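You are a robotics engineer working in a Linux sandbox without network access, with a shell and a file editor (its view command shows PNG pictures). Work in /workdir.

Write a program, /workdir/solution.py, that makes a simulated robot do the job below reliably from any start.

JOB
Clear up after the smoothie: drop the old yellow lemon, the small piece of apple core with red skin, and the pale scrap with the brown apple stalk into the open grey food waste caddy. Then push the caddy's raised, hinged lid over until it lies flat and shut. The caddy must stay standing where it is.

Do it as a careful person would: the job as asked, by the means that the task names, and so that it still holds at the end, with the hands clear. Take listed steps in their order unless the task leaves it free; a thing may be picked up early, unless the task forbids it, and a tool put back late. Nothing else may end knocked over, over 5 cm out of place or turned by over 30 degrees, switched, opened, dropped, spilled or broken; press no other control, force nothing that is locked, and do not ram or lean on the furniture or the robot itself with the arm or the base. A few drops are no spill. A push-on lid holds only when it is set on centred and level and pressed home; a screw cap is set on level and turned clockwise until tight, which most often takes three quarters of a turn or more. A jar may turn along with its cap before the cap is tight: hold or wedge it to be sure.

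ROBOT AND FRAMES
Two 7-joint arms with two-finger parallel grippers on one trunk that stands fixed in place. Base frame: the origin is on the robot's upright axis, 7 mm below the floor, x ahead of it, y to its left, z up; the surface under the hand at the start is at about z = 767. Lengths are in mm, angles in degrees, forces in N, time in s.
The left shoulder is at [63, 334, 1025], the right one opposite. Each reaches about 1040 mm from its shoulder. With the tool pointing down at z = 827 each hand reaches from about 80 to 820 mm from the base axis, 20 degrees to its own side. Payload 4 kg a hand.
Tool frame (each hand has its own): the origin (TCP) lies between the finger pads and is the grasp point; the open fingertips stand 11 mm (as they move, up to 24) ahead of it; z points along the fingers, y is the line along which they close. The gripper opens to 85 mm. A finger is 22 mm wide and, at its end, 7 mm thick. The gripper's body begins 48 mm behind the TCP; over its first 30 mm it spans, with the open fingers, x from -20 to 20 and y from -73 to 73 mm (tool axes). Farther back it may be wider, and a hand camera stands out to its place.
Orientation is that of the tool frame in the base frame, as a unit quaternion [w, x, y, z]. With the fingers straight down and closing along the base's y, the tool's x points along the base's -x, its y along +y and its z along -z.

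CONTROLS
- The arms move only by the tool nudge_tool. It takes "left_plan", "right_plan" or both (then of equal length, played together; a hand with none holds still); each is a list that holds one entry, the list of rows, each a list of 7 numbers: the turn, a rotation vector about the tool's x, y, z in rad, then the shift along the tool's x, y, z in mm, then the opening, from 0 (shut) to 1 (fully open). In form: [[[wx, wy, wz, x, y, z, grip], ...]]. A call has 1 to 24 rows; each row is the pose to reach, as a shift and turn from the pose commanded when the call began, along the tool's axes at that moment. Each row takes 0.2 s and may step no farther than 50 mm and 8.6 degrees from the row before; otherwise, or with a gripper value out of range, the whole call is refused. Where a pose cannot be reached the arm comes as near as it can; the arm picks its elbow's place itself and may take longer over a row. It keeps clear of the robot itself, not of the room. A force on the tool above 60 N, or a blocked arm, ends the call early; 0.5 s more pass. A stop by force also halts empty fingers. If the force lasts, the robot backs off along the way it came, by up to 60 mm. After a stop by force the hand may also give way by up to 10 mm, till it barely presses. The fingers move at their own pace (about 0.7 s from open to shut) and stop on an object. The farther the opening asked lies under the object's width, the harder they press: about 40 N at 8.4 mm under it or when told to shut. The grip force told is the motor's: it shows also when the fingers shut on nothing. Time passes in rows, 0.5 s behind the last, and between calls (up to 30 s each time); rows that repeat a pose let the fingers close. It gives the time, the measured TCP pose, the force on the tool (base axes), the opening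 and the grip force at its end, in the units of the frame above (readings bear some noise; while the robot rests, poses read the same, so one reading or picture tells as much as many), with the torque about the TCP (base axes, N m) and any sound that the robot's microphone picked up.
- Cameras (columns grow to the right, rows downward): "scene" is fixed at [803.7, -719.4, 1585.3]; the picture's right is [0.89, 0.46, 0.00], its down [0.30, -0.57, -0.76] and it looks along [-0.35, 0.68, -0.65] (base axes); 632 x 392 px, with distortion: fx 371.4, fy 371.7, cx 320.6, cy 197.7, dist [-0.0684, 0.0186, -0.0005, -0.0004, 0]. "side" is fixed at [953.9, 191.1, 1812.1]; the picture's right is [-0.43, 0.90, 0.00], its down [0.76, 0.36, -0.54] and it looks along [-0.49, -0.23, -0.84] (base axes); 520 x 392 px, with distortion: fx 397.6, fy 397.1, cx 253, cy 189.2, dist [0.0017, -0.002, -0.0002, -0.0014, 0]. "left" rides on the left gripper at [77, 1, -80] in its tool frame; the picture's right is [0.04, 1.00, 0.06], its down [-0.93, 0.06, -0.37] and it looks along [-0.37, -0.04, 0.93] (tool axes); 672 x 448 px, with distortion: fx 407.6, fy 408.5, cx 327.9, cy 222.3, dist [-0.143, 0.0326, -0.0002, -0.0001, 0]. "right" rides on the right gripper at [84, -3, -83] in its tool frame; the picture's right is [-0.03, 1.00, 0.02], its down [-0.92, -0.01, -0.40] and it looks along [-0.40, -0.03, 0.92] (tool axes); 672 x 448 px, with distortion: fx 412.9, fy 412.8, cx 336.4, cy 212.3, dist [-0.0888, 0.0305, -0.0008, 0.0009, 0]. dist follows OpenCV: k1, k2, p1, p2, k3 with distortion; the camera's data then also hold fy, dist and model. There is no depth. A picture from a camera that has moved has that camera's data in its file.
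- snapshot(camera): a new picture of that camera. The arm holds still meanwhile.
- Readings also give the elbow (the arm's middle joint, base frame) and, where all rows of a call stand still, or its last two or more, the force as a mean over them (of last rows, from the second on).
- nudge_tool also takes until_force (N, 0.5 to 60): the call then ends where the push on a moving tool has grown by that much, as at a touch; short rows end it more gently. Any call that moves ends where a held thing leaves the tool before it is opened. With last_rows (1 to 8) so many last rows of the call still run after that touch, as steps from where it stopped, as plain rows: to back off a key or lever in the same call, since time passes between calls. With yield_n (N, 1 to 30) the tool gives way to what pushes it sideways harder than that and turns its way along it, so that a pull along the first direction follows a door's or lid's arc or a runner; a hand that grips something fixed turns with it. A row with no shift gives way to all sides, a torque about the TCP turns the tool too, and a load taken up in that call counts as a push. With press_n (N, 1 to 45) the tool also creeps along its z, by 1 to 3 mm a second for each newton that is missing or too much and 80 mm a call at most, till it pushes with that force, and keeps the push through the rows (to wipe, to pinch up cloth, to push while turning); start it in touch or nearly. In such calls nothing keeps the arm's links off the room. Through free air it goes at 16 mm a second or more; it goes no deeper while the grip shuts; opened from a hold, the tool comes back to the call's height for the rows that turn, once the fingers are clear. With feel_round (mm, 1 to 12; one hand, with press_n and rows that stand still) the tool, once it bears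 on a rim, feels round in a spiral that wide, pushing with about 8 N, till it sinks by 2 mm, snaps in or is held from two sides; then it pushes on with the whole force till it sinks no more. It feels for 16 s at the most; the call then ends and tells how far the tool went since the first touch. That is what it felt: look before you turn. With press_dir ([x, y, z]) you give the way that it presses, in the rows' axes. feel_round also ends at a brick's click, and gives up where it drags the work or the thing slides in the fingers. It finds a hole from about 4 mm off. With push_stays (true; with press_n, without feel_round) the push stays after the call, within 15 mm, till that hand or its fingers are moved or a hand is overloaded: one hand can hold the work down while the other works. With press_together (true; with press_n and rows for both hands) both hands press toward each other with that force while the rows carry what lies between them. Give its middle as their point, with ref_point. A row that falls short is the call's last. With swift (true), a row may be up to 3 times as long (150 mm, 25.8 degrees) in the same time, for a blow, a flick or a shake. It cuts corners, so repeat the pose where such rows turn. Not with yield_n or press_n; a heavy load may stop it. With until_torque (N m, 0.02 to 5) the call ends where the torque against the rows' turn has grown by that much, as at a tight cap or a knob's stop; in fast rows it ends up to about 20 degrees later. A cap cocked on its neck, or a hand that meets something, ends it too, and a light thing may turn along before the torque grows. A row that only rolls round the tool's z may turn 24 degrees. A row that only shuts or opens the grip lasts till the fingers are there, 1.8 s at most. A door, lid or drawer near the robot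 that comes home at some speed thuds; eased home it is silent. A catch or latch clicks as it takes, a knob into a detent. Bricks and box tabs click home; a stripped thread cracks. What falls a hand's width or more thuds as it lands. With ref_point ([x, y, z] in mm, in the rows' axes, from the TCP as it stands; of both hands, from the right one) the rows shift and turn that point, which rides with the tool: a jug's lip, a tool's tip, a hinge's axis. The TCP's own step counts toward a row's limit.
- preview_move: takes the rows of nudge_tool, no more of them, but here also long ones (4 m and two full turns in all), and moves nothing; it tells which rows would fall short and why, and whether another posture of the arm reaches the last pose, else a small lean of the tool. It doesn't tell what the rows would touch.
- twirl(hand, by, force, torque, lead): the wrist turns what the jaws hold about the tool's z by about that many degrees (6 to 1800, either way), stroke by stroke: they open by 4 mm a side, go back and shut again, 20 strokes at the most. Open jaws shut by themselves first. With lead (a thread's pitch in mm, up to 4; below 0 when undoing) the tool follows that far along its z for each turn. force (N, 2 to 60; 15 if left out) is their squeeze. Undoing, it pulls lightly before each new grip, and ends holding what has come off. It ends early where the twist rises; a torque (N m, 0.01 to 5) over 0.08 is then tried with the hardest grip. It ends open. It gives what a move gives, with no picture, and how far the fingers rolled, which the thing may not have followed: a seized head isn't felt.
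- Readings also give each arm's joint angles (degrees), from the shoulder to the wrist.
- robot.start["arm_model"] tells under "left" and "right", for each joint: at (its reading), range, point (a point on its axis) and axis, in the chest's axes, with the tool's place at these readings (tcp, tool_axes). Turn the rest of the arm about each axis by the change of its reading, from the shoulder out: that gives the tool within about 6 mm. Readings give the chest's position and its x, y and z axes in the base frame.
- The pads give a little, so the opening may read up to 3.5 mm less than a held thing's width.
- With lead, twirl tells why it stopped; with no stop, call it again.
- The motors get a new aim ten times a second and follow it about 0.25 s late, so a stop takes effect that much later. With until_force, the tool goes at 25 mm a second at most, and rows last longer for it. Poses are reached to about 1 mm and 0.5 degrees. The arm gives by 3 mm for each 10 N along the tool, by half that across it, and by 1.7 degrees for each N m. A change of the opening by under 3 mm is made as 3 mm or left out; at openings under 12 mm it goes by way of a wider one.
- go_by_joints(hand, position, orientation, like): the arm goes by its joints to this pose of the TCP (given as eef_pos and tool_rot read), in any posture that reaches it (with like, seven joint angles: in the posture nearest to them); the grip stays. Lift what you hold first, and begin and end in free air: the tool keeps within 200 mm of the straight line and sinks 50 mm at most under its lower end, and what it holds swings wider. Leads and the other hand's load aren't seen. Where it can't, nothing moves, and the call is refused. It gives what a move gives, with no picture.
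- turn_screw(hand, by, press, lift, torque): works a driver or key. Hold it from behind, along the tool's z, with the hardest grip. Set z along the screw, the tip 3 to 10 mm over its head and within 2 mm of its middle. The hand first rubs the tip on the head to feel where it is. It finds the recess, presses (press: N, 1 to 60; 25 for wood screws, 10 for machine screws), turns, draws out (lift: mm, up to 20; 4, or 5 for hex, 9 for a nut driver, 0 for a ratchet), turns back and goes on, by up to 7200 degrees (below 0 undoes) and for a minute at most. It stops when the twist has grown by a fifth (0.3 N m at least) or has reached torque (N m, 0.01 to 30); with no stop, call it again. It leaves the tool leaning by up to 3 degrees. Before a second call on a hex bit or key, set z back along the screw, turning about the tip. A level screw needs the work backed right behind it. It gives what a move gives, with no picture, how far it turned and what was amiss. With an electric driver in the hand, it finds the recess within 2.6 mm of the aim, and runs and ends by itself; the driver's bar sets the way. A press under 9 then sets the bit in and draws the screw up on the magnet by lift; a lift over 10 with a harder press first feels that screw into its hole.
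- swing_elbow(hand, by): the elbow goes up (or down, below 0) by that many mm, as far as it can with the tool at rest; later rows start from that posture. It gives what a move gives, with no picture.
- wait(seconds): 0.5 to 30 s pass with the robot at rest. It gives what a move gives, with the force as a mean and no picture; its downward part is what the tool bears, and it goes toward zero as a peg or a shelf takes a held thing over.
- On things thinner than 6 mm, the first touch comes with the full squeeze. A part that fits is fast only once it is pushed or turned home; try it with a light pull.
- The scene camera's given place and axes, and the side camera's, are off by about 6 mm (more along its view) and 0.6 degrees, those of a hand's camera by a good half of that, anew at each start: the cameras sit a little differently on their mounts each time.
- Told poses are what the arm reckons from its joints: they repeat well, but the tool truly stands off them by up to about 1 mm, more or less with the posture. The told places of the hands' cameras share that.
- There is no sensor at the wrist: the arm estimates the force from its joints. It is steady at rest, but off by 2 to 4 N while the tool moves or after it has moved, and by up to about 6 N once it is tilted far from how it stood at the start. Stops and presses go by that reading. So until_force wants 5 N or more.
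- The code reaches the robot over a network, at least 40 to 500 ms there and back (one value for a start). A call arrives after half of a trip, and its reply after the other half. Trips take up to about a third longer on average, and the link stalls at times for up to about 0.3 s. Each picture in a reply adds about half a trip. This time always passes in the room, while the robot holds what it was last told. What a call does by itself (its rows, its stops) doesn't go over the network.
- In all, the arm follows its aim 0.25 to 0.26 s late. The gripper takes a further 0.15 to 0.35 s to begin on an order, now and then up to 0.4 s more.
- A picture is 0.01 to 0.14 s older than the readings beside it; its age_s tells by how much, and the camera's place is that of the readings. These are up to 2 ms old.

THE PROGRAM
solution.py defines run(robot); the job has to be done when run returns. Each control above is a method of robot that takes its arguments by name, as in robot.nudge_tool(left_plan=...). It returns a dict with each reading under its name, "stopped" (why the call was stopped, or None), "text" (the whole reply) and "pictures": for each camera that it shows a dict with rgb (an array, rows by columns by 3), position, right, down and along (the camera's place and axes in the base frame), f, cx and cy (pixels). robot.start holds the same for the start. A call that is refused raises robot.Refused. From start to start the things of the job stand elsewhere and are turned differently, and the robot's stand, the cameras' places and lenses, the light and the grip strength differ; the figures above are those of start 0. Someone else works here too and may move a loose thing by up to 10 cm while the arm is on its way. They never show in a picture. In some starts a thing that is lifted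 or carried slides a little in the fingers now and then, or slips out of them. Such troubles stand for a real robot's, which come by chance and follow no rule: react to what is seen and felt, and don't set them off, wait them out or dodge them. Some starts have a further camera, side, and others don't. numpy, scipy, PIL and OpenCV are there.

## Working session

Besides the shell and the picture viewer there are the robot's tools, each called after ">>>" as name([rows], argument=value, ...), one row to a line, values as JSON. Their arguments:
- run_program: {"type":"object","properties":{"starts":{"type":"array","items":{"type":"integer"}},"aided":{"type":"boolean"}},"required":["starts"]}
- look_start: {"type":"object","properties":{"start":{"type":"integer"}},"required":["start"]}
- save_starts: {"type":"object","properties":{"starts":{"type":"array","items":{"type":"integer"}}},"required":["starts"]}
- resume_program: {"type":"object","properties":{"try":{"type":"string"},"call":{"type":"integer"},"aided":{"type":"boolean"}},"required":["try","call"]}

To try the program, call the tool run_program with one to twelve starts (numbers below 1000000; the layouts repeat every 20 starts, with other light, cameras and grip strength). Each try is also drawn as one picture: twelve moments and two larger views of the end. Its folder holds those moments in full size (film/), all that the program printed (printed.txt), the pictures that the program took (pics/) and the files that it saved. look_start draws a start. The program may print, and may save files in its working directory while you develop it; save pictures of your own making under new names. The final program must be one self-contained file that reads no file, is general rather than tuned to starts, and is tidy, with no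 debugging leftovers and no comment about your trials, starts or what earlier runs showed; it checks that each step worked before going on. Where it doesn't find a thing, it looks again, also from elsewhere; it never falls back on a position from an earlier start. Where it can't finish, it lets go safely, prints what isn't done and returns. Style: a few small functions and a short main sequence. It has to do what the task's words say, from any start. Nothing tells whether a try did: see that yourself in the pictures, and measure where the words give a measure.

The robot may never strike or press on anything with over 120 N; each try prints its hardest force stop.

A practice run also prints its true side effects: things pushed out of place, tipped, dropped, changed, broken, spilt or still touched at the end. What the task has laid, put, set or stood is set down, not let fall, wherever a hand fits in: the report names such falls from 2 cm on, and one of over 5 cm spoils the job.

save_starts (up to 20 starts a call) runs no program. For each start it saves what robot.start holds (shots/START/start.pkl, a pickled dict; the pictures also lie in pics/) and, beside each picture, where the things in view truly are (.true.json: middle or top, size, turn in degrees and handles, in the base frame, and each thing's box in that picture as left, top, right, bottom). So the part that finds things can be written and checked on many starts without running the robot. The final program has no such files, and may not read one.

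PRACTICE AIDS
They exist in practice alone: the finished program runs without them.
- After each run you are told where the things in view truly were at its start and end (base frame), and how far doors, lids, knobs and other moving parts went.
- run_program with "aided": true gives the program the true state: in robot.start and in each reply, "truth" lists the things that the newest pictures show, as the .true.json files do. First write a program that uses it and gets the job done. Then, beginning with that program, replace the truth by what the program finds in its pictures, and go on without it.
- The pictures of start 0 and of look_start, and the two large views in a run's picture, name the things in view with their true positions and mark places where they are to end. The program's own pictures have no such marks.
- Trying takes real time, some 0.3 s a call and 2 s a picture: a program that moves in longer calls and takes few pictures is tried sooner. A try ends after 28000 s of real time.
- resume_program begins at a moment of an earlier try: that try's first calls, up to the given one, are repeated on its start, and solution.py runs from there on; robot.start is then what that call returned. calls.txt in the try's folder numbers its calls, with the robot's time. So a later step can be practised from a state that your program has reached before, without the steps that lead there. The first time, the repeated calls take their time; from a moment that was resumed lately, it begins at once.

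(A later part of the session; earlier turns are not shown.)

View /workdir/dev/a.png

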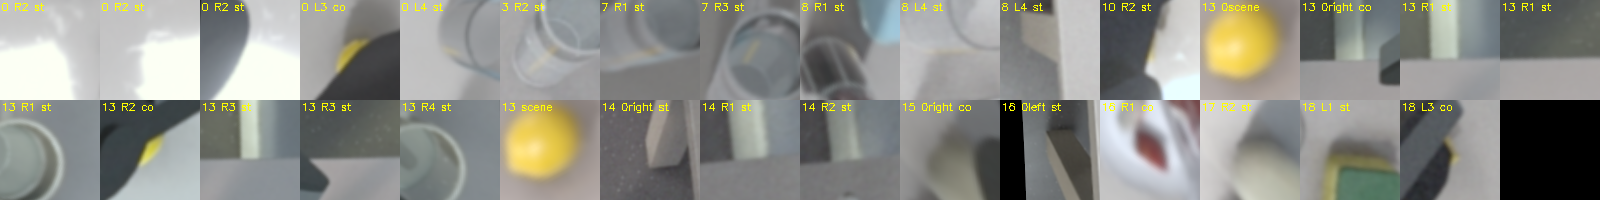

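```bash
cd /workdir/dev && ls -la && cat build.sh && cat p1_base.py p2_see.py
```

```text
total 19064
drwxr-xr-x 2 agent agent    4096 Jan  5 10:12 .
drwxr-xr-x 7 agent agent    4096 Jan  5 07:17 ..
-rw-r--r-- 1 agent agent  322073 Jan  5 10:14 a.png
-rwxr-xr-x 1 agent agent     248 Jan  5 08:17 build.sh
-rw-r--r-- 1 agent agent    2698 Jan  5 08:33 common.py
-rw-r--r-- 1 agent agent   32257 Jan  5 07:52 gt.pkl
-rw-r--r-- 1 agent agent 1428646 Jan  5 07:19 h.png
-rw-r--r-- 1 agent agent    1802 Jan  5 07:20 k0.py
-rw-r--r-- 1 agent agent    1018 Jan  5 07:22 k1.py
-rw-r--r-- 1 agent agent    1384 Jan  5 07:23 k2.py
-rw-r--r-- 1 agent agent 3458402 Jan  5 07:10 m0.png
-rw-r--r-- 1 agent agent 3505832 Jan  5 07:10 m1.png
-rw-r--r-- 1 agent agent 3690000 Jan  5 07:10 m2.png
-rw-r--r-- 1 agent agent 3490040 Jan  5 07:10 m3.png
-rw-r--r-- 1 agent agent 3435606 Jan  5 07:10 m4.png
-rw-r--r-- 1 agent agent     448 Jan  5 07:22 mont.py
-rw-r--r-- 1 agent agent    6122 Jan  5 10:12 p1_base.py
-rw-r--r-- 1 agent agent    8748 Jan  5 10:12 p2_see.py
-rw-r--r-- 1 agent agent    4647 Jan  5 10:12 p3_items.py
-rw-r--r-- 1 agent agent   10022 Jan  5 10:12 p4_arm.py
-rw-r--r-- 1 agent agent   11334 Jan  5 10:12 p5_plan.py
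-rw-r--r-- 1 agent agent   13541 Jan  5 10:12 p6_job.py
-rw-r--r-- 1 agent agent    3555 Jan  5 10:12 p7_debug.py
-rw-r--r-- 1 agent agent    1359 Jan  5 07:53 shape.py
-rw-r--r-- 1 agent agent    1048 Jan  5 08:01 t_caddy.py
-rw-r--r-- 1 agent agent    1484 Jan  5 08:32 t_cal.py
-rw-r--r-- 1 agent agent     936 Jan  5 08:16 t_col.py
-rw-r--r-- 1 agent agent     950 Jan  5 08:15 t_cup.py
-rw-r--r-- 1 agent agent    1162 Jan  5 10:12 t_items.py
-rw-r--r-- 1 agent agent    1492 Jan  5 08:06 t_plan.py
-rw-r--r-- 1 agent agent    1749 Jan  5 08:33 x1.py
-rw-r--r-- 1 agent agent    2949 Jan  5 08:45 x2.py
#!/bin/sh
cd /workdir/dev
cat p1_base.py p2_see.py p3_items.py p4_arm.py p5_plan.py p6_job.py > ../solution.py
[ "$1" = final ] || cat p7_debug.py >> ../solution.py
python3 -c "import runpy;runpy.run_path('../solution.py')" && wc -l ../solution.py
"""Drop the lemon and the two apple scraps into the food waste caddy, then push its lid shut.

Lengths are in mm and angles in radians, in the robot's base frame.
"""
from contextlib import suppress
from dataclasses import dataclass, field, replace
from functools import cached_property, partial
from itertools import product

import cv2
import numpy as np
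from scipy.spatial.transform import Rotation

DEG = np.pi / 180
UP = np.array([0.0, 0.0, 1.0])
LEMON, CORE, STALK, LID = "lemon", "apple core scrap", "apple stalk scrap", "lid"
BOARD_THICKNESS = 7.0
CUP_RADIUS, CUP_HEIGHT = 52.0, 242.0


class Trouble(Exception):
    """A step could not be planned or did not work."""


class Lost(Trouble):
    """An item is gone from the place where it lay or was held."""

    def __init__(self, message, place):
        super().__init__(message)
        self.place = place


# ---------------------------------------------------------------- geometry

def norm(v):
    return np.linalg.norm(v, axis=-1)


def unit(v):
    return v / np.maximum(norm(v), 1e-9)[..., None]


def xyz(x, y, z):
    return np.stack(np.broadcast_arrays(x, y, z), -1).astype(float)


def heading(angle):
    return xyz(np.cos(angle), np.sin(angle), 0.0)


def bearing(v):
    return np.arctan2(v[..., 1], v[..., 0])


def turn(axis, angle):
    """Rotation matrices about the x, y or z axis (0, 1, 2), for an array of angles."""
    i, j = (axis + 1) % 3, (axis + 2) % 3
    m = np.zeros(np.shape(angle) + (3, 3))
    m[..., axis, axis] = 1
    m[..., i, i] = m[..., j, j] = np.cos(angle)
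    m[..., j, i] = np.sin(angle)
    m[..., i, j] = -m[..., j, i]
    return m


def tool_axes(yaw, tilt, toward):
    """Tool pointing down, its camera on the side `yaw`, then its tip tilted toward a bearing."""
    return turn(2, toward) @ turn(1, -tilt) @ turn(2, yaw - toward) * [1, -1, -1]


def combinations(*values):
    """One flat array for each list of values, which together run through all combinations."""
    return [a.ravel() for a in np.meshgrid(*values, indexing="ij")]


def corner_distance(a, b):
    """Signed distance to the region where two perpendicular signed distances are negative."""
    return np.hypot(np.maximum(a, 0), np.maximum(b, 0)) + np.minimum(np.maximum(a, b), 0)


def rounded_distance(x, y, half_x, half_y, radius):
    return corner_distance(abs(x) - half_x + radius, abs(y) - half_y + radius) - radius


def rounded_outline(half_x, half_y, radius, count):
    """Evenly spread short strokes along a rounded rectangle: x and y, each count by 2."""
    quarter = np.arange(4).repeat(8)
    angle = (quarter + np.tile(np.linspace(0, 1, 8), 4)) * np.pi / 2
    centres = np.sign(heading((quarter + 0.5) * np.pi / 2)) * [half_x - radius, half_y - radius, 0]
    line = np.resize(centres + radius * heading(angle), (33, 3))
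    along = np.r_[0, np.cumsum(norm(np.diff(line, axis=0)))]
    at = np.arange(count)[:, None] * along[-1] / count + [0, 1]
    return np.interp(at, along, line[:, 0]), np.interp(at, along, line[:, 1])


@dataclass
class Caddy:
    """The caddy's pose and size. In its own frame x points to the hinge and z up from its foot."""
    foot: np.ndarray
    yaw: float
    scale: float
    lid: float = 85 * DEG

    HALF_X, HALF_Y, HEIGHT, LID_LENGTH = 94.5, 107.5, 187.0, 190.0

    def to_base(self, local):
        return self.foot + self.scale * np.asarray(local) @ turn(2, self.yaw).T

    def to_local(self, points):
        return (points - self.foot) @ turn(2, self.yaw) / self.scale

    @property
    def mouth(self):
        return self.to_base([0, 0, self.HEIGHT])

    @classmethod
    def on_lid(cls, angle, along, across, off):
        """The local point that lies `along` the lid from the hinge and `off` it on the outside."""
        cos, sin = np.cos(angle), np.sin(angle)
        return xyz(cls.HALF_X - along * cos + off * sin, across, cls.HEIGHT + 1.5 + along * sin + off * cos)

    @classmethod
    def lid_strokes(cls, angle):
        x, y = rounded_outline(95, 109, 36, 40)
        return cls.on_lid(angle, x + 95, y, 6)[x[:, 0] > -70]

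    def strokes(self):
        """Short local strokes along the edges that show in pictures: rim, handle and lid."""
        outer = xyz(*rounded_outline(self.HALF_X, self.HALF_Y, 35, 32), self.HEIGHT - 2)
        inner = xyz(*rounded_outline(self.HALF_X - 9, self.HALF_Y - 9, 27, 32), self.HEIGHT)
        x, y = np.concatenate([rounded_outline(123 + side, 117 + side, 12, 32) for side in (-3.5, 3.5)], 1)
        handle = xyz(x, y, 159 - 0.07 * x)[x[:, 0] > 0]
        return np.concatenate([outer, inner, handle, self.lid_strokes(self.lid)])

    def body_distance(self, points):
        x, y, z = np.moveaxis(self.to_local(points), -1, 0)
        taper = 0.1 * (self.HEIGHT - np.clip(z, 0, self.HEIGHT))
        wall = rounded_distance(x, y, self.HALF_X - 5 - taper, self.HALF_Y - 5 - taper, 30)
        bail = np.hypot(rounded_distance(x, y, 123, 117, 12), np.minimum(x, 0))
        return self.scale * np.minimum(corner_distance(abs(wall) - 5, z - self.HEIGHT),
                                       np.hypot(bail, z - 155) - 9)

    def lid_distance(self, points):
        x, y, z = np.moveaxis(self.to_local(points) - self.on_lid(0, 0, 0, 0), -1, 0)
        cos, sin = np.cos(self.lid), np.sin(self.lid)
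        along, off = z * sin - x * cos, x * sin + z * cos
        outline = np.minimum(rounded_distance(along - 95, y, 96, 110, 35),
                             rounded_distance(along - 190, y, 11, 32, 3))
        return self.scale * corner_distance(outline, abs(off - 5) - 7)

    def distance(self, points):
        return np.minimum(self.body_distance(points), self.lid_distance(points))

    def holds(self, point):
        x, y, _ = self.to_local(point)
        return abs(x) < self.HALF_X and abs(y) < self.HALF_Y


def cup_distance(cup_foot, points):
    """Signed distance to the tall blender cup, which narrows toward its foot."""
    x, y, z = np.moveaxis(points - cup_foot, -1, 0)
    radius = CUP_RADIUS * np.clip(0.7 + 0.4 * z / CUP_HEIGHT, 0, 1)
    return corner_distance(np.hypot(x, y) - radius, z - CUP_HEIGHT)


# ---------------------------------------------------------------- pictures

def blur(image, sigma):
    return cv2.GaussianBlur(image.astype(np.float32), (0, 0), sigma)


def edge_field(image):
    """Edge strength (0 to 1) times the cosine and sine of twice the edge's direction."""
    d_row, d_col = np.gradient(image)
    square = d_row ** 2 + d_col ** 2
    return np.dstack([d_row ** 2 - d_col ** 2, -2 * d_row * d_col]) / (square + 0.02 ** 2)[..., None]


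def doubled(direction):
    d = unit(direction)
    return np.stack([d[..., 0] ** 2 - d[..., 1] ** 2, 2 * d[..., 0] * d[..., 1]], -1)


def level_grid(z, pitch, centre=(680, 0), half=(520, 780)):
    """A level raster of points, x along its columns and y along its rows."""
    x, y = (np.arange(c - h, c + h, pitch) for c, h in zip(centre, half))
    return xyz(x[None, :], y[:, None], z)


def colour_cast(picture):
    """The tint of the picture's brighter half, which is mostly the table."""
    colours = np.asarray(picture["rgb"], float).reshape(-1, 3) + 1
    grey = colours.mean(1, keepdims=True)
    return np.median((colours / grey)[grey[:, 0] >= np.median(grey)], 0)


class View:
    """One picture with its camera's data."""

    def __init__(self, camera, picture, cast):
        self.on_hand = camera in ("left", "right")
        self.rgb = blur(np.asarray(picture["rgb"]) / cast, 0.8)
        self.position = np.array(picture["position"], float)
        self.axes = np.array([picture[k] for k in ("right", "down", "along")], float)
        self.focal = np.array([picture["f"], picture.get("fy", picture["f"])])
        self.centre = np.array([picture["cx"], picture["cy"]])
        self.dist = picture.get("dist", np.zeros(5))
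        self.free = np.pad(np.ones(np.subtract(self.rgb.shape[:2], 4), np.uint8), 2)

    def hide(self, corners):
        """Leave out the part of the picture that a solid with these corners covers."""
        cv2.fillConvexPoly(self.free, cv2.convexHull(self.project(corners).astype(np.int32)), 0)

    def project(self, points):
        x, y, z = np.moveaxis((points - self.position) @ self.axes.T, -1, 0)
        x, y = x / np.maximum(z, 1), y / np.maximum(z, 1)
        k1, k2, p1, p2, k3 = self.dist
        r2 = np.minimum(x * x + y * y, 2)
        gain = 1 + r2 * (k1 + r2 * (k2 + r2 * k3)) + 2 * np.clip(p1 * y + p2 * x, -0.02, 0.02)
        return np.stack([x * gain + p2 * r2, y * gain + p1 * r2], -1) * self.focal + self.centre

    def sample(self, image, points):
        """The values of an image of this view at a raster of points; zero outside the picture."""
        return cv2.remap(image.astype(np.float32), self.project(points).astype(np.float32), None, cv2.INTER_LINEAR)

    def shows(self, points):
        return self.sample(self.free, points) > 0.5

    @cached_property
    def lightness(self):
        return np.log(self.rgb.mean(2) + 8)

    @cached_property
    def yellowness(self):
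        return np.log((self.rgb[..., 1] + 6) / (self.rgb[..., 2] + 6))

    @cached_property
    def redness(self):
        return np.log((self.rgb[..., 0] + 6) / (self.rgb[..., 1] + 6))

    @cached_property
    def blue(self):
        return (self.redness < -0.2) & (self.redness + self.yellowness < -0.28)

    @cached_property
    def edges(self):
        """The edge field, blurred from coarse to fine."""
        sharp = edge_field(self.lightness)
        return [blur(sharp, sigma) * sigma for sigma in ((6, 3, 1.5) if self.on_hand else (5, 3, 3))]


# ---------------------------------------------------------------- finding the table, the cup and the caddy

def find_table(views):
    """The table's height, from the level at which the blue board's outline agrees between views."""
    def agreement(z):
        grid = level_grid(z, 3)
        slopes = np.array([np.gradient(blur(v.sample(v.blue, grid), 1.5)) * (blur(v.shows(grid), 3) > 0.99)[None]
                           for v in views])
        return (slopes.sum(0) ** 2).sum() / max((slopes ** 2).sum(), 1e-6)

    coarse = max(np.arange(710, 830, 8), key=agreement)
    fine = max(coarse + np.arange(-6, 7, 1.5), key=agreement)
    if agreement(fine) < 1.2:
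        raise Trouble("the board is not seen from two places")
    return fine - BOARD_THICKNESS / 2


def in_sight(view, points, distance):
    """Which points are not hidden from the view by the solid with this distance function."""
    towards = unit(view.position - points)[..., None, :]
    return distance(points[..., None, :] + towards * np.arange(20, 460, 5)[:, None]).min(-1) > 0


def edge_match(view, strokes, level):
    """How well each stroke (any by count by 2 by 3) lies along an edge of the picture."""
    pixels = view.project(strokes).astype(np.float32)
    found = cv2.remap(view.edges[level], np.ascontiguousarray(pixels[..., 0, :]), None, cv2.INTER_LINEAR)
    return (found * doubled(pixels[..., 1, :] - pixels[..., 0, :])).sum(-1) * (1.0 if view.on_hand else 0.4)


def find_cup(views, table):
    """The foot of the blender cup: an upright column of red fruit under a round rim."""
    levels = [blur(sum(v.sample(v.redness > 0.3, level_grid(table + h, 4)) for v in views), 5)
              for h in range(40, 161, 30)]
    rough = level_grid(table, 4).reshape(-1, 3)[np.prod(levels, 0).argmax()]
    feet = level_grid(table, 2, rough[:2], (24, 24)).reshape(-1, 3)
    rim = xyz(*rounded_outline(47, 47, 46.9, 40), CUP_HEIGHT - 3)
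    return feet[sum(edge_match(v, feet[:, None, None] + rim, 1).sum(1) for v in views).argmax()]


def strokes_in_sight(view, caddy):
    strokes = caddy.strokes()
    return strokes[in_sight(view, caddy.to_base(strokes[:, 0]), caddy.distance)]


def refine_caddy(views, caddy, level, rounds=5, resize=True):
    """Shift, turn and scale the caddy onto the pictures' edges; gives the score and the caddy."""
    seen = [strokes_in_sight(view, caddy) for view in views]
    best = np.r_[caddy.foot, caddy.yaw, caddy.scale]
    spread = np.array([9, 9, 0, 4 * DEG, 0.025 * resize]) / 2 ** level
    random = np.random.default_rng(level)
    for _ in range(rounds):
        tries = best + spread * random.normal(size=(70, 5))
        tries[:, 4] = np.clip(tries[:, 4], 0.85, 1.15)
        shape = (turn(2, -tries[:, 3]) * tries[:, 4, None, None])[:, None]
        score = sum(edge_match(v, s @ shape + tries[:, None, None, :3], level).sum(1) for v, s in zip(views, seen))
        best = tries[np.argsort(score)[-5:]].mean(0)
        spread = spread * 0.75
    return score.max(), replace(caddy, foot=best[:3], yaw=best[3], scale=best[4])


def rim_candidates(views, table, count=5):
    """Caddies at the places where the views agree on a rounded rectangle at the rim's height."""
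    found = []
    for scale in (0.93, 1.0, 1.07):
        grid = level_grid(table + scale * Caddy.HEIGHT, 4)
        edges = blur(sum(edge_field(v.sample(v.lightness, grid) / 2) * (blur(v.shows(grid), 1) > 0.99)[..., None]
                         for v in views), 1.5)
        rim = xyz(*rounded_outline(Caddy.HALF_X - 5, Caddy.HALF_Y - 5, 31, 80), 0) * scale / 4
        for yaw in np.arange(0, 180, 6) * DEG:
            strokes = (rim @ turn(2, -yaw))[..., :2]
            column, row = np.round(strokes[:, 0] + 40).astype(int).T
            kernel = np.zeros((81, 81, 2), np.float32)
            kernel[row, column] = doubled(strokes[:, 1] - strokes[:, 0])
            score = sum(cv2.filter2D(edges[..., i], -1, kernel[..., i]) for i in range(2))
            peaks = (score == cv2.dilate(score, np.ones((15, 15)))) & (score > 0.6 * score.max())
            found += [(s, Caddy(xyz(x, y, table), yaw, scale)) for s, (x, y, _) in zip(score[peaks], grid[peaks])]
    kept = []
    for _, caddy in sorted(found, key=lambda f: -f[0]):
        if len(kept) < count and all(norm(caddy.foot - k.foot) > 25 for k in kept):
            kept.append(caddy)
    return [replace(c, yaw=c.yaw + k * np.pi / 2) for c in kept for k in range(4)]


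def fit_caddy(views, guesses, resize=True):
    """The best of several guesses, each refined from coarse to fine, with its score."""
    for level, keep in enumerate((4, 2, 1)):
        fits = sorted((refine_caddy(views, g, level, 3 + 2 * level, resize) for g in guesses), key=lambda f: -f[0])
        guesses = [caddy for _, caddy in fits[:keep]]
    return fits[0]


def find_lid(views, caddy):
    """The lid's angle: the one at which the edges that should show are best borne out."""
    def score(angle):
        total = 0.0
        for view in views:
            strokes = caddy.to_base(strokes_in_sight(view, replace(caddy, lid=angle)))[None]
            total += ((edge_match(view, strokes, 1) - 0.35) * view.shows(strokes[:, :, 0])).sum()
        return total

    return max(np.arange(0, 110, 2.5) * DEG, key=score)
```

```bash
cd /workdir/dev && cat p3_items.py p4_arm.py
```

```text
# ---------------------------------------------------------------- finding the lemon and the scraps

@dataclass
class Item:
    """A thing to throw away: the spot on which it lies, and its outline relative to that spot."""
    name: str
    spot: np.ndarray
    outline: np.ndarray
    area: float
    on_board: bool
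    alone: bool = True

    def extremes(self, yaw):
        """The two outline points that jaws parallel to each yaw would touch."""
        across = heading(yaw + np.pi / 2) @ self.outline.T
        return self.outline[across.argmin(-1)], self.outline[across.argmax(-1)]

    def width(self, yaw):
        return np.ptp(heading(yaw + np.pi / 2) @ self.outline.T, axis=-1)

    @property
    def axis(self):
        """The yaw of the jaws between which the item is narrowest."""
        yaws = np.arange(0, 180, 2) * DEG
        weights = np.exp(-self.width(yaws) / 0.5)
        return np.angle((weights * np.exp(2j * yaws)).sum()) / 2


def disc(radius):
    return cv2.getStructuringElement(cv2.MORPH_ELLIPSE, (2 * int(radius) + 1,) * 2)


def grown(mask, radius):
    return cv2.dilate(mask.astype(np.uint8), disc(radius)) > 0


def shrunk(mask, radius):
    return ~grown(~mask, radius)


def blobs(mask, least, most, margin):
    """For each patch of a fitting pixel count: a window round it, and its convex hull in that window."""
    _, labels, stats, _ = cv2.connectedComponentsWithStats(mask.astype(np.uint8))
    for label, (left, top, width, height, count) in enumerate(stats):
        if label and least <= count <= most:
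            window = np.s_[max(top - margin, 0):top + height + margin, max(left - margin, 0):left + width + margin]
            patch = (labels[window] == label).astype(np.uint8)
            yield window, cv2.fillConvexPoly(patch, cv2.convexHull(cv2.findNonZero(patch)), 1) > 0


def surface(table, on_board):
    return table + BOARD_THICKNESS * on_board


def find_lemons(view, table, **region):
    """Yellow ovals of a lemon's size, corrected for the slant at which they are seen."""
    grid = level_grid(table + 28, 2, **region)
    yellow = (view.yellowness > 0.6) & (view.redness > -0.15) & (view.redness < 0.6)
    for window, patch in blobs(view.sample(yellow, grid) > 0.5, 450, 1800, 8):
        points = grid[window][patch]
        middle = points.mean(0)
        slant = (middle - view.position)[:2] / (middle - view.position)[2]
        variances, axes = np.linalg.eigh(np.cov(points[:, :2].T) - np.outer(slant, slant) * 28 ** 2 / 4)
        short, long = 2 * np.sqrt(np.maximum(variances, 0))
        around = grid[window][grown(patch, 4) & ~patch][None]
        if 22 < short < 37 and long < 52 and view.shows(around).all():
            on_board = view.sample(view.blue, around).mean() > 0.5
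            outline = heading(np.arange(0, 360, 5) * DEG) * [long, short, 0] @ turn(2, -bearing(axes[:, 1]))
            yield Item(LEMON, xyz(*middle[:2], surface(table, on_board)), outline, np.pi * short * long, on_board)


def background(image, size):
    return cv2.medianBlur(np.clip(image * 100 + 128.5, 0, 255).astype(np.uint8), size) / 100 - 1.28


def find_scraps(view, table, **region):
    """Small patches of pale flesh and red skin on the board or the table."""
    grid = level_grid(table + BOARD_THICKNESS + 4, 1, **region)
    yellowness, redness, blue, bright = (view.sample(image, grid) for image in (
        view.yellowness, view.redness, view.blue, view.lightness > np.percentile(view.lightness, 70) - 1.2))
    shown, board = view.shows(grid), background(blue, 61) > 0.5
    flesh = (yellowness - background(yellowness, 61) > 0.08) & (yellowness > 0.06) & (bright > 0.5)
    skin = redness - np.maximum(background(redness, 61), 0) > 0.2
    island = shrunk(grown(blue > 0.5, 18), 20) & (yellowness + redness > -0.15)
    mask = grown(shrunk((flesh | skin | island) & shown, 2), 2)
    for window, patch in blobs(shrunk(grown(mask, 3), 3), 70, 900, 45):
        points = grid[window][patch]
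        middle = points.mean(0)
        if shown[window][grown(patch, 3)].all() and norm(points - middle).max() < 28 and flesh[window][patch].sum() > 40:
            on_board = board[window][patch].mean() > 0.3
            around = grown(patch, 40) & ~grown(patch, 10)
            alone = mask[window][around].sum() < 40 and shown[window][around].mean() > 0.8
            ray = middle - view.position
            spot = middle + ray * (surface(table, on_board) + 5 - middle[2]) / ray[2] - 5 * UP
            outline = grid[window][patch & ~shrunk(patch, 1)] - middle
            yield Item(CORE if len(points) > 330 else STALK, spot, outline, len(points), on_board, alone)


# ---------------------------------------------------------------- the arms

UPPER_ARM, FOREARM, HAND, WIDEST = 420.8, 314.4, 309.5, 85.0
HOLDING_FORCE = 16.0
JOINT_LOW = np.array([-170, -120, -170, 16, -170, -113, -165]) * DEG
JOINT_HIGH = np.array([170, 120, 170, 140, 170, 113, 165]) * DEG
# Where a hand goes to look: x, y to its own side, z, inward turn and slant of its view. It waits at the last.
LOOKOUTS = [(390, 190, 1340, 5, 8), (560, 90, 1330, 0, 18), (400, 540, 1340, 28, 18)]
JOINT_SIGNS = {"left": np.array([-1, 1, 1, 1, 1, 1, 1]), "right": np.array([1, 1, -1, 1, -1, 1, -1])}


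def fingertip(opening):
    """How far the fingertips stand ahead of the TCP."""
    return np.sqrt(57.15 ** 2 - (opening / 2 - 5.2) ** 2) - 33.15


def tip_depth(axes, opening):
    """How far the lowest corner of the fingertips lies under the TCP."""
    down = abs(axes[..., 2, :])
    return down[..., 0] * 11 + down[..., 1] * (opening / 2 + 7) + down[..., 2] * fingertip(opening)


def finger_strokes(opening):
    """Short strokes along those edges of the finger pads that the hand's camera sees, in the tool frame."""
    corners = [(-11, 0, -30), (-11, 0, 0), (11, 0, 0), (11, 7, 0), (11, 7, -30)] + xyz(0, opening / 2, fingertip(opening))
    shares = np.linspace(0.1, 0.9, 6)[:, None, None] + [[0], [0.02]]
    strokes = np.concatenate([a + shares * (b - a) for a, b in zip(corners, corners[1:])])
    return np.concatenate([strokes, strokes * [1, -1, 1]])


def hand_balls(opening, load=None):
    """Balls (x, y, z, radius in the tool frame) that cover wrist, cameras, fingers and load."""
    tip, half = fingertip(opening), opening / 2
    wrist = [(0, 0, z, r) for z, r in ((-270, 55), (-230, 48), (-195, 47), (-160, 47), (-125, 45), (-95, 42))]
    fittings = [(-50, 0, -122, 22), (58, 0, -155, 22), (58, 0, -110, 14), (88, 0, -97, 24), (0, 0, -68, 24)]
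    side = [(58, 30, -155, 22), (0, 41 + half / 4, -85, 24), (0, 41 + half / 4, -62, 24),
            (0, half + 17, tip - 57, 20), (0, half + 9, tip - 40, 15), (0, half + 4, tip - 20, 12),
            (6, half + 3, tip - 5, 6), (-6, half + 3, tip - 5, 6)]
    held = {None: [], LEMON: [(14, 0, 4, 32), (-14, 0, 4, 32)]}.get(load, [(16, 0, 20, 22), (-16, 0, 20, 22)])
    return np.array(wrist + fittings + side + [(x, -y, z, r) for x, y, z, r in side] + held, float)


def within_range(joints):
    return np.all((joints > JOINT_LOW) & (joints < JOINT_HIGH), -1)


class Arm:
    """One arm: its model, its last readings and its moves."""

    def __init__(self, robot, name):
        self.robot, self.name = robot, name
        self.side = 1 if name == "left" else -1
        self.shoulder = np.array(robot.start["chest position"]) + [60, 330 * self.side, 0]
        self.grip, self.load, self.heard = WIDEST, None, ""
        self.note(robot.start)
        picture = robot.start["pictures"][name]
        self.lens = (picture["position"] - self.tcp) @ self.axes
        self.lens_error = np.zeros(3)
        self.lens_pitch = np.arccos(picture["along"] @ self.axes[:, 2])
        x, y, z, inward, slant = np.transpose(LOOKOUTS)
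        yaw = -self.side * inward * DEG
        self.lookouts = self.inverse(xyz(x, y * self.side, z), tool_axes(yaw, self.lens_pitch + slant * DEG, yaw))

    def forward(self, joints):
        """Elbow, wrist, TCP and tool axes for arrays of joint angles."""
        q = np.moveaxis(joints, -1, 0)
        upper = turn(2, q[0]) @ turn(1, q[1])
        fore = upper @ turn(2, q[2]) @ turn(1, q[3])
        axes = fore @ turn(2, q[4]) @ turn(1, q[5]) @ turn(2, q[6]) * [-1, -1, 1]
        elbow = self.shoulder + UPPER_ARM * upper[..., 2]
        wrist = elbow + FOREARM * fore[..., 2]
        return elbow, wrist, wrist + HAND * axes[..., 2], axes

    def inverse(self, tcp, axes, swing=0.0):
        """Joint angles for arrays of poses; `swing` is the third joint, which leans the elbow."""
        reach = tcp - HAND * axes[..., 2] - self.shoulder
        q4 = np.arccos(np.clip((norm(reach) ** 2 - UPPER_ARM ** 2 - FOREARM ** 2) / (2 * UPPER_ARM * FOREARM), -1, 1))
        q3 = swing + 0 * q4
        ahead, aside = FOREARM * np.sin(q4) * np.cos(q3), FOREARM * np.sin(q4) * np.sin(q3)
        radial = np.sqrt(np.maximum(norm(reach[..., :2]) ** 2 - aside ** 2, 1))
        q1 = bearing(reach) - np.arctan2(aside, radial)
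        q2 = np.arctan2(radial, reach[..., 2]) - np.arctan2(ahead, UPPER_ARM + FOREARM * np.cos(q4))
        rest = np.swapaxes(turn(2, q1) @ turn(1, q2) @ turn(2, q3) @ turn(1, q4), -1, -2) @ axes * [-1, -1, 1]
        flip = np.where(rest[..., 0, 2] < 0, -1, 1)
        q5 = np.arctan2(flip * rest[..., 1, 2], flip * rest[..., 0, 2])
        q7 = np.arctan2(flip * rest[..., 2, 1], -flip * rest[..., 2, 0])
        return np.stack([q1, q2, q3, q4, q5, flip * np.arccos(np.clip(rest[..., 2, 2], -1, 1)), q7], -1)

    def balls(self, joints, hand):
        """Centres and radii of balls that cover the links and the given hand."""
        elbow, wrist, tcp, axes = self.forward(joints)
        links = np.concatenate([np.linspace(self.shoulder, elbow, 8, axis=-2)[..., 3:, :],
                                np.linspace(elbow, wrist, 7, axis=-2)[..., 1:, :]], -2)
        centres = np.concatenate([links, tcp[..., None, :] + hand[:, :3] @ np.swapaxes(axes, -1, -2)], -2)
        return centres, np.r_[54, 54, 54, 64, 75, 64, 52, 48, 48, 55, 62, hand[:, 3]]

    def note(self, reply):
        w, x, y, z = reply[f"{self.name}_tool_rot"]
        self.axes = Rotation.from_quat([x, y, z, w]).as_matrix()
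        self.tcp = np.array(reply[f"{self.name}_eef_pos"], float)
        self.joints = np.array(reply[f"{self.name}_joint angles"]) * JOINT_SIGNS[self.name] * DEG
        self.opening = float(np.clip(reply[f"{self.name}_opening"], 0, WIDEST))
        self.squeeze = reply[f"{self.name}_grasp_force"]
        self.heard += " ".join(line for line in reply["text"].splitlines() if line.startswith("heard"))
        if self.load and self.squeeze < 2:
            name, self.load = self.load, None
            raise Lost(f"the {name} slipped out of the fingers", self.tcp)
        return reply["stopped"]

    def nudge(self, rows, **options):
        plan = [[[*map(float, row), float(self.grip / WIDEST)] for row in rows]]
        return self.note(self.robot.nudge_tool(**{f"{self.name}_plan": plan}, **options))

    def rows_to(self, tcp, axes):
        return np.hstack([Rotation.from_matrix(self.axes.T @ axes).as_rotvec(), (tcp - self.tcp) @ self.axes])

    def slide(self, tcp, axes=None, step=20, **options):
        """Move the tool along a straight line; gives the reason if the move was stopped."""
        row = self.rows_to(tcp, self.axes if axes is None else axes)
        count = int(np.clip(np.ceil(max(norm(row[3:]) / step, norm(row[:3]) / (5 * DEG))), 1, 24))
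        return self.nudge(np.linspace(0, row, count + 1)[1:], **options)

    def go(self, tcp, axes=None, step=20):
        """Slide through free air, and check that the tool has got there."""
        stopped = self.slide(tcp, axes, step)
        if stopped or norm(self.tcp - tcp) > 8:
            raise Trouble(stopped or f"the {self.name} hand fell short")

        self.grip = np.clip(opening, 0, WIDEST)
        self.nudge(np.zeros((2, 6)))

    def grip_gently(self, widest, narrowest):
        """Shut the jaws in small steps till they hold without crushing; tells whether they do."""
        self.set_grip(widest)
        while self.squeeze < HOLDING_FORCE and self.opening > narrowest and self.grip > 0:
            if self.squeeze > 6:  # the jaws make a step under 3 mm only by way of a wider opening
                self.set_grip(self.grip + 3.2)
                self.grip -= 1.6
            self.set_grip(self.grip - 3.2)
        return self.squeeze >= HOLDING_FORCE and self.opening > narrowest

    def swing_to(self, joints):
        """Go straight through joint space, in pieces short enough for the tool to stay on course."""
        pieces = int(np.ceil(max(abs(joints - self.joints)[:6].max() / (50 * DEG), 1)))
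        for between in np.linspace(self.joints, joints, pieces + 1)[1:]:
            _, _, tcp, axes = self.forward(np.linspace(self.joints, between, 25)[1:])
            try:
                stopped = self.note(self.robot.go_by_joints(
                    hand=self.name, position=tcp[-1].tolist(), like=(between * JOINT_SIGNS[self.name] / DEG).tolist(),
                    orientation=np.roll(Rotation.from_matrix(axes[-1]).as_quat(), 1).tolist()))
            except self.robot.Refused:
                stopped = self.nudge(self.rows_to(tcp, axes))
            if stopped:
                raise Trouble(stopped)

    def look(self, picture=None):
        view = take_view(self.robot, self.name, picture)
        view.position += self.lens_error @ view.axes
        finger = [*product((-15, 15), (-4, 12), [4]), *product((-19, 19), (-8, 36), [-55])]
        for side in (1, -1):
            view.hide(self.tcp + (finger + xyz(0, self.opening / 2, fingertip(self.opening))) * [1, side, 1] @ self.axes.T)
        return view

    def calibrate(self, views):
        """Correct the camera's place by where the fingers show in its views; the last one is from here."""
        strokes = (self.tcp + finger_strokes(self.opening) @ self.axes.T - views[-1].position) @ views[-1].axes.T
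        for pitch in (1, 0.2):
            tries = self.lens_error + xyz(*combinations(*[np.arange(-8, 9) * pitch] * 3)) * [1, 1, 1.8]
            match = sum(edge_match(v, v.position + (strokes - tries[:, None, None]) @ v.axes, 2) for v in views)
            self.lens_error = tries[match.sum(1).argmax()]
        for view in views:
            view.position += self.lens_error @ view.axes


def take_view(robot, camera, picture=None):
    """A view from the given picture of this camera, or else from a new one."""
    picture = picture or robot.snapshot(camera=camera)["pictures"][camera]
    return View(camera, picture, colour_cast(robot.start["pictures"][camera]))
```

```bash
cd /workdir/dev && cat p5_plan.py
```

```text
# ---------------------------------------------------------------- planning

ROUGH_TABLE, CLUTTER_HEIGHT, TALLEST = 767.0, 120.0, 425.0
SWINGS = np.array([0, -30, 30, -60, 60]) * DEG


@dataclass
class Scene:
    """What is known of the table and what stands on it."""
    robot: object
    arms: list
    table: float = ROUGH_TABLE
    cup: np.ndarray = None
    caddy: Caddy = None
    board: np.ndarray = None
    items: dict = field(default_factory=dict)
    undone: set = field(default_factory=lambda: {LEMON, CORE, STALK, LID})

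    def other(self, arm):
        return self.arms[arm is self.arms[0]]

    def distance(self, points):
        """Signed distance to the tall things; until they are found, to where any of them could be."""
        if self.caddy is None:
            return corner_distance(280 - points[..., 0], points[..., 2] - self.table - TALLEST)
        return np.minimum(self.caddy.distance(points), cup_distance(self.cup, points))

    def clearance(self, arm, joints, hand, other_joints=None):
        """For each posture, the arm's least gap to caddy, cup and other arm (waiting, unless told otherwise)."""
        centres, radii = arm.balls(joints, hand)
        gaps = self.distance(centres)
        other = self.other(arm)
        elbow, wrist, tcp, _ = other.forward(other.lookouts[-1] if other_joints is None else other_joints)
        for point in (elbow, (elbow + wrist) / 2, wrist, 0.3 * wrist + 0.7 * tcp):
            gaps = np.minimum(gaps, norm(centres - point) - 120)
        return (gaps - radii).min(-1)


@dataclass
class Reach:
    """A straight stroke of the tool, from a posture in free air to the place of the work."""
    cost: float
    joints: np.ndarray
    begin: np.ndarray
    end: np.ndarray
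    axes: np.ndarray


def best_reach(scene, arm, begin, end, axes, cost, hand, least_gap, end_scene=None):
    """The cheapest of many strokes that the arm can follow with room to spare, or None.

    With `end_scene` the stroke changes the scene, so only its two ends have to be clear.
    """
    index, swing = combinations(np.arange(len(cost)), SWINGS)
    joints = arm.inverse(end[index], axes[index], swing)
    index, swing = index[within_range(joints)], swing[within_range(joints)]
    order = np.argsort(cost[index] + 0.5 * abs(swing))
    best = None
    for batch in np.array_split(order, len(order) // 1500 + 1):
        i, base = index[batch], cost[index[batch]] + 0.5 * abs(swing[batch])
        if not len(i) or best and best.cost < base[0]:
            break
        joints = arm.inverse(np.linspace(begin[i], end[i], 6), axes[i], swing[batch])
        if end_scene:
            gaps = np.array([scene.clearance(arm, joints[0], hand), end_scene.clearance(arm, joints[-1], hand)])
        else:
            gaps = scene.clearance(arm, joints, hand)
        fine = within_range(joints).all(0) & (np.ptp(joints, axis=0).max(-1) < 50 * DEG) & (gaps.min(0) > least_gap)
        total = (base + (np.maximum(35 - gaps.min(0), 0) / 15) ** 2 + (np.maximum(45 - gaps[0], 0) / 30) ** 2
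                 + 0.15 * abs(joints[0] - arm.joints).max(-1) + 3 * np.maximum(28 * DEG - joints[..., 3].min(0), 0))
        k = np.where(fine, total, np.inf).argmin()
        if fine[k] and (best is None or total[k] < best.cost):
            best = Reach(total[k], joints[0, k], begin[i[k]], end[i[k]], axes[i[k]])
    return best


def jaw_opening(item):
    return WIDEST if item.name == LEMON else 56.0


def plan_grasp(scene, arm, item):
    """Take the item across its narrow side, or else end to end, with the hand as upright as it can be."""
    rolls = [0, -12, 12, -24, 24] if item.name == LEMON else [0]
    twist, pitch, roll, steep = combinations(np.arange(0, 360, 5) * DEG, np.arange(-30, 63, 3) * DEG,
                                             np.array(rolls) * DEG, [1, 0])
    yaw, askew = item.axis + twist, np.arcsin(abs(np.sin(twist))) / DEG
    axes = turn(2, yaw) @ turn(1, -pitch) @ turn(0, roll) * [1, -1, -1]
    cost = (askew / {LEMON: 12, CORE: 10, STALK: 20}[item.name]) ** 2
    middle = np.mean(item.extremes(yaw), 0)
    if item.name == LEMON:
        end = item.spot + UP * np.maximum(30, tip_depth(axes, 60) + 7)[:, None]
    else:
        cost = np.minimum(cost, 9 + ((90 - askew) / 10) ** 2)
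        # the fingertips' lowest corner goes to the scrap's middle; an upright hand is centred on it
        corner = axes @ [0, 0, fingertip(15)] - 11 * np.sign(pitch)[:, None] * axes[..., 0]
        behind = np.sign(pitch) * np.interp(abs(pitch) / DEG, [0, 10, 20, 35, 50], [11, 6, 1, -1, -2.5])
        behind += (askew < 45) * (middle * heading(yaw)).sum(-1)
        end = item.spot + middle - corner - heading(yaw) * behind[:, None]
    cost += (pitch / (36 * DEG)) ** 2 + (roll / (18 * DEG)) ** 2 + 0.1 * (1 - steep)
    begin = end + 125 * unit(steep[:, None] * UP - axes[..., 2])
    return best_reach(scene, arm, begin, end, axes, cost, hand_balls(jaw_opening(item)), 7)


def release_opening(name):
    return 74.0 if name == LEMON else 50.0


def plan_drop(scene, arm, name):
    """Lower the item into the caddy, as deep as the hand fits."""
    caddy = scene.caddy
    x, y, depth, yaw, tilt, toward = combinations(
        [-30, -10, 10], [-30, 0, 30], [70, 45, 20, 0], np.arange(0, 360, 22.5) * DEG + caddy.yaw,
        np.arange(0, 50, 8) * DEG, np.arange(-60, 61, 30) * DEG + bearing(caddy.foot - arm.shoulder))
    end = caddy.to_base(xyz(x, y, caddy.HEIGHT - depth))
    begin = caddy.to_base(xyz(x, y, caddy.HEIGHT + 85))
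    cost = (70 - depth) / 70 + (tilt / (45 * DEG)) ** 2 + np.hypot(x, y) / 100
    return best_reach(scene, arm, begin, end, tool_axes(yaw, tilt, toward), cost,
                      hand_balls(release_opening(name), name), 16)


def cost_of(reach):
    return reach.cost if reach else 100.0


def plan_set_down(scene, arm, item, grasp, next_arm):
    """Lay the item on a bare spot of the board, placed and turned to suit the arm that takes it next."""
    spots = scene.board
    for other in scene.items.values():
        if other.name != item.name:
            spots = spots[norm(spots - other.spot) > 75]
    awkward = norm(spots - next_arm.shoulder) + 2 * np.maximum(110 - scene.distance(spots + 150 * UP), 0)
    plans, tried = [], []
    for spot in spots[np.argsort(awkward)]:
        if len(tried) > 2 and plans or any(norm(spot - t) < 40 for t in tried):
            continue
        tried.append(spot)
        angle = np.arange(-180, 180, 10) * DEG
        askew = np.sin(bearing(grasp.axes[:, 0]) + angle - bearing(spot - next_arm.shoulder))
        end = spot + turn(2, angle) @ (grasp.end - item.spot)
        reach = best_reach(scene, arm, end + 30 * UP, end, turn(2, angle) @ grasp.axes, 4 * askew ** 2,
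                           hand_balls(jaw_opening(item)), 12)
        if reach:
            laid = replace(item, spot=spot, outline=item.outline @ grasp.axes @ reach.axes.T, on_board=True)
            plans.append((reach.cost + cost_of(plan_grasp(scene, next_arm, laid)), reach, laid))
    if not plans:
        raise Trouble("no bare spot on the board is within reach")
    return min(plans, key=lambda plan: plan[0])[1:]


def plan_look(scene, arm, spot):
    """Hold the hand's camera over the spot, with nothing in between."""
    yaw, slant, distance = combinations(np.arange(0, 360, 15) * DEG, np.arange(-15, 50, 5) * DEG, [330, 400, 480, 600])
    lens = spot - distance[:, None] * tool_axes(yaw, slant, yaw)[..., 2]
    axes = tool_axes(yaw, slant + arm.lens_pitch - 5 * DEG, yaw)
    hidden = scene.distance(np.linspace(spot, lens, 40)).min(0) < 15
    cost = (slant / (25 * DEG)) ** 2 + distance / 150 + 5 * hidden
    tcp = lens - axes @ arm.lens
    return best_reach(scene, arm, tcp, tcp, axes, cost, hand_balls(WIDEST), 30)


def plan_push(scene, arm):
    """Push the back of the lid near its top with the shut fingers, so that it goes over."""
    caddy = scene.caddy
    across, yaw, tilt, toward = combinations([0, -50, 50], np.arange(0, 360, 30) * DEG + caddy.yaw,
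                                             np.arange(0, 71, 7) * DEG, np.arange(0, 360, 15) * DEG)
    axes = tool_axes(yaw, tilt, toward)
    goal = max(caddy.lid - 30 * DEG, 8 * DEG)
    begin = caddy.to_base(caddy.on_lid(caddy.lid, 158, across, 70))
    end = caddy.to_base(caddy.on_lid(goal, 158, across, 20))
    cost = abs(across) / 200 + (tilt / (60 * DEG)) ** 2 + 0.5 * axes[..., 2] @ heading(caddy.yaw)
    return best_reach(scene, arm, *(tip - fingertip(0) * axes[..., 2] for tip in (begin, end)), axes, cost,
                      hand_balls(0), 15, replace(scene, caddy=replace(caddy, lid=goal - 12 * DEG)))


def plan_press(scene, arm):
    """Come down on the lowered lid, near its catch but over the caddy's foot, so that nothing tips."""
    yaw, tilt = combinations(np.arange(0, 360, 10) * DEG, np.arange(0, 50, 4) * DEG)
    axes = tool_axes(yaw, tilt, yaw)
    corner = axes @ [0, 0, fingertip(0)] - 11 * np.sign(tilt)[:, None] * axes[..., 0]
    end = scene.caddy.to_base(Caddy.on_lid(0, 145, 0, 10)) - corner
    return best_reach(scene, arm, end + 90 * UP, end + 35 * UP, axes, (tilt / (30 * DEG)) ** 2, hand_balls(0), 10)


def plan_route(scene, arm, goal):
    """Postures on the way to `goal` that keep clear of everything, found by refining random detours."""
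    hand, other_joints = hand_balls(arm.opening, arm.load), scene.other(arm).joints
    least_gap = min(25, scene.clearance(arm, np.array([arm.joints, goal]), hand, other_joints).min() - 4)

    def judge(vias):
        corners = np.concatenate([0 * vias[:, :1] + arm.joints, vias, 0 * vias[:, :1] + goal], 1)
        joints = np.linspace(corners[:, :-1], corners[:, 1:], 16, axis=2).reshape(len(vias), -1, 7)
        gaps = scene.clearance(arm, joints, hand, other_joints)
        _, wrist, tcp, _ = arm.forward(joints)
        height = np.minimum(tcp[..., 2], wrist[..., 2] - 120) - scene.table
        floor = min(CLUTTER_HEIGHT, height[0, 0] - 10, height[0, -1] - 10)
        cruise = min(CLUTTER_HEIGHT + 40, max(height[0, 0], height[0, -1]))
        risk = (np.maximum(65 - gaps, 0) / 15) ** 2 + (np.maximum(cruise - height, 0) / 30) ** 2
        if arm.load:
            risk += np.maximum(110 - norm((tcp - scene.cup)[..., :2]), 0) / 20 + np.maximum(height - 200, 0) / 200
        steps = norm(np.diff(tcp, axis=1)) + 100 * norm(np.diff(joints, axis=1))
        fault = np.maximum(least_gap - gaps.min(1), 0) + np.maximum(floor - height.min(1), 0)
        return (steps * (1 + (risk[:, 1:] + risk[:, :-1]) / 2)).sum(1) + 300 * fault, fault

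    straight = np.linspace(arm.joints, goal, 4)[None, 1:3]
    (straight_cost,), (straight_fault,) = judge(straight)
    random = np.random.default_rng(0)
    kept = straight
    for spread in np.geomspace(0.5, 0.04, 12):
        noise = random.normal(size=(250, 2, 7)) + random.normal(size=(250, 1, 7))
        noise *= spread * random.random((250, 1, 1)) * [1, 1, 0.5, 1, 0.5, 1, 0.7]
        vias = np.concatenate([kept, np.clip(random.choice(kept, 250) + noise, JOINT_LOW, JOINT_HIGH)])
        cost, fault = judge(vias)
        kept = vias[np.argsort(cost)[:12]]
    if not straight_fault and straight_cost < 1.15 * cost.min():
        return [goal]
    if fault[cost.argmin()] > 2:
        raise Trouble(f"no clear way for the {arm.name} arm")
    return [*kept[0], goal]
```

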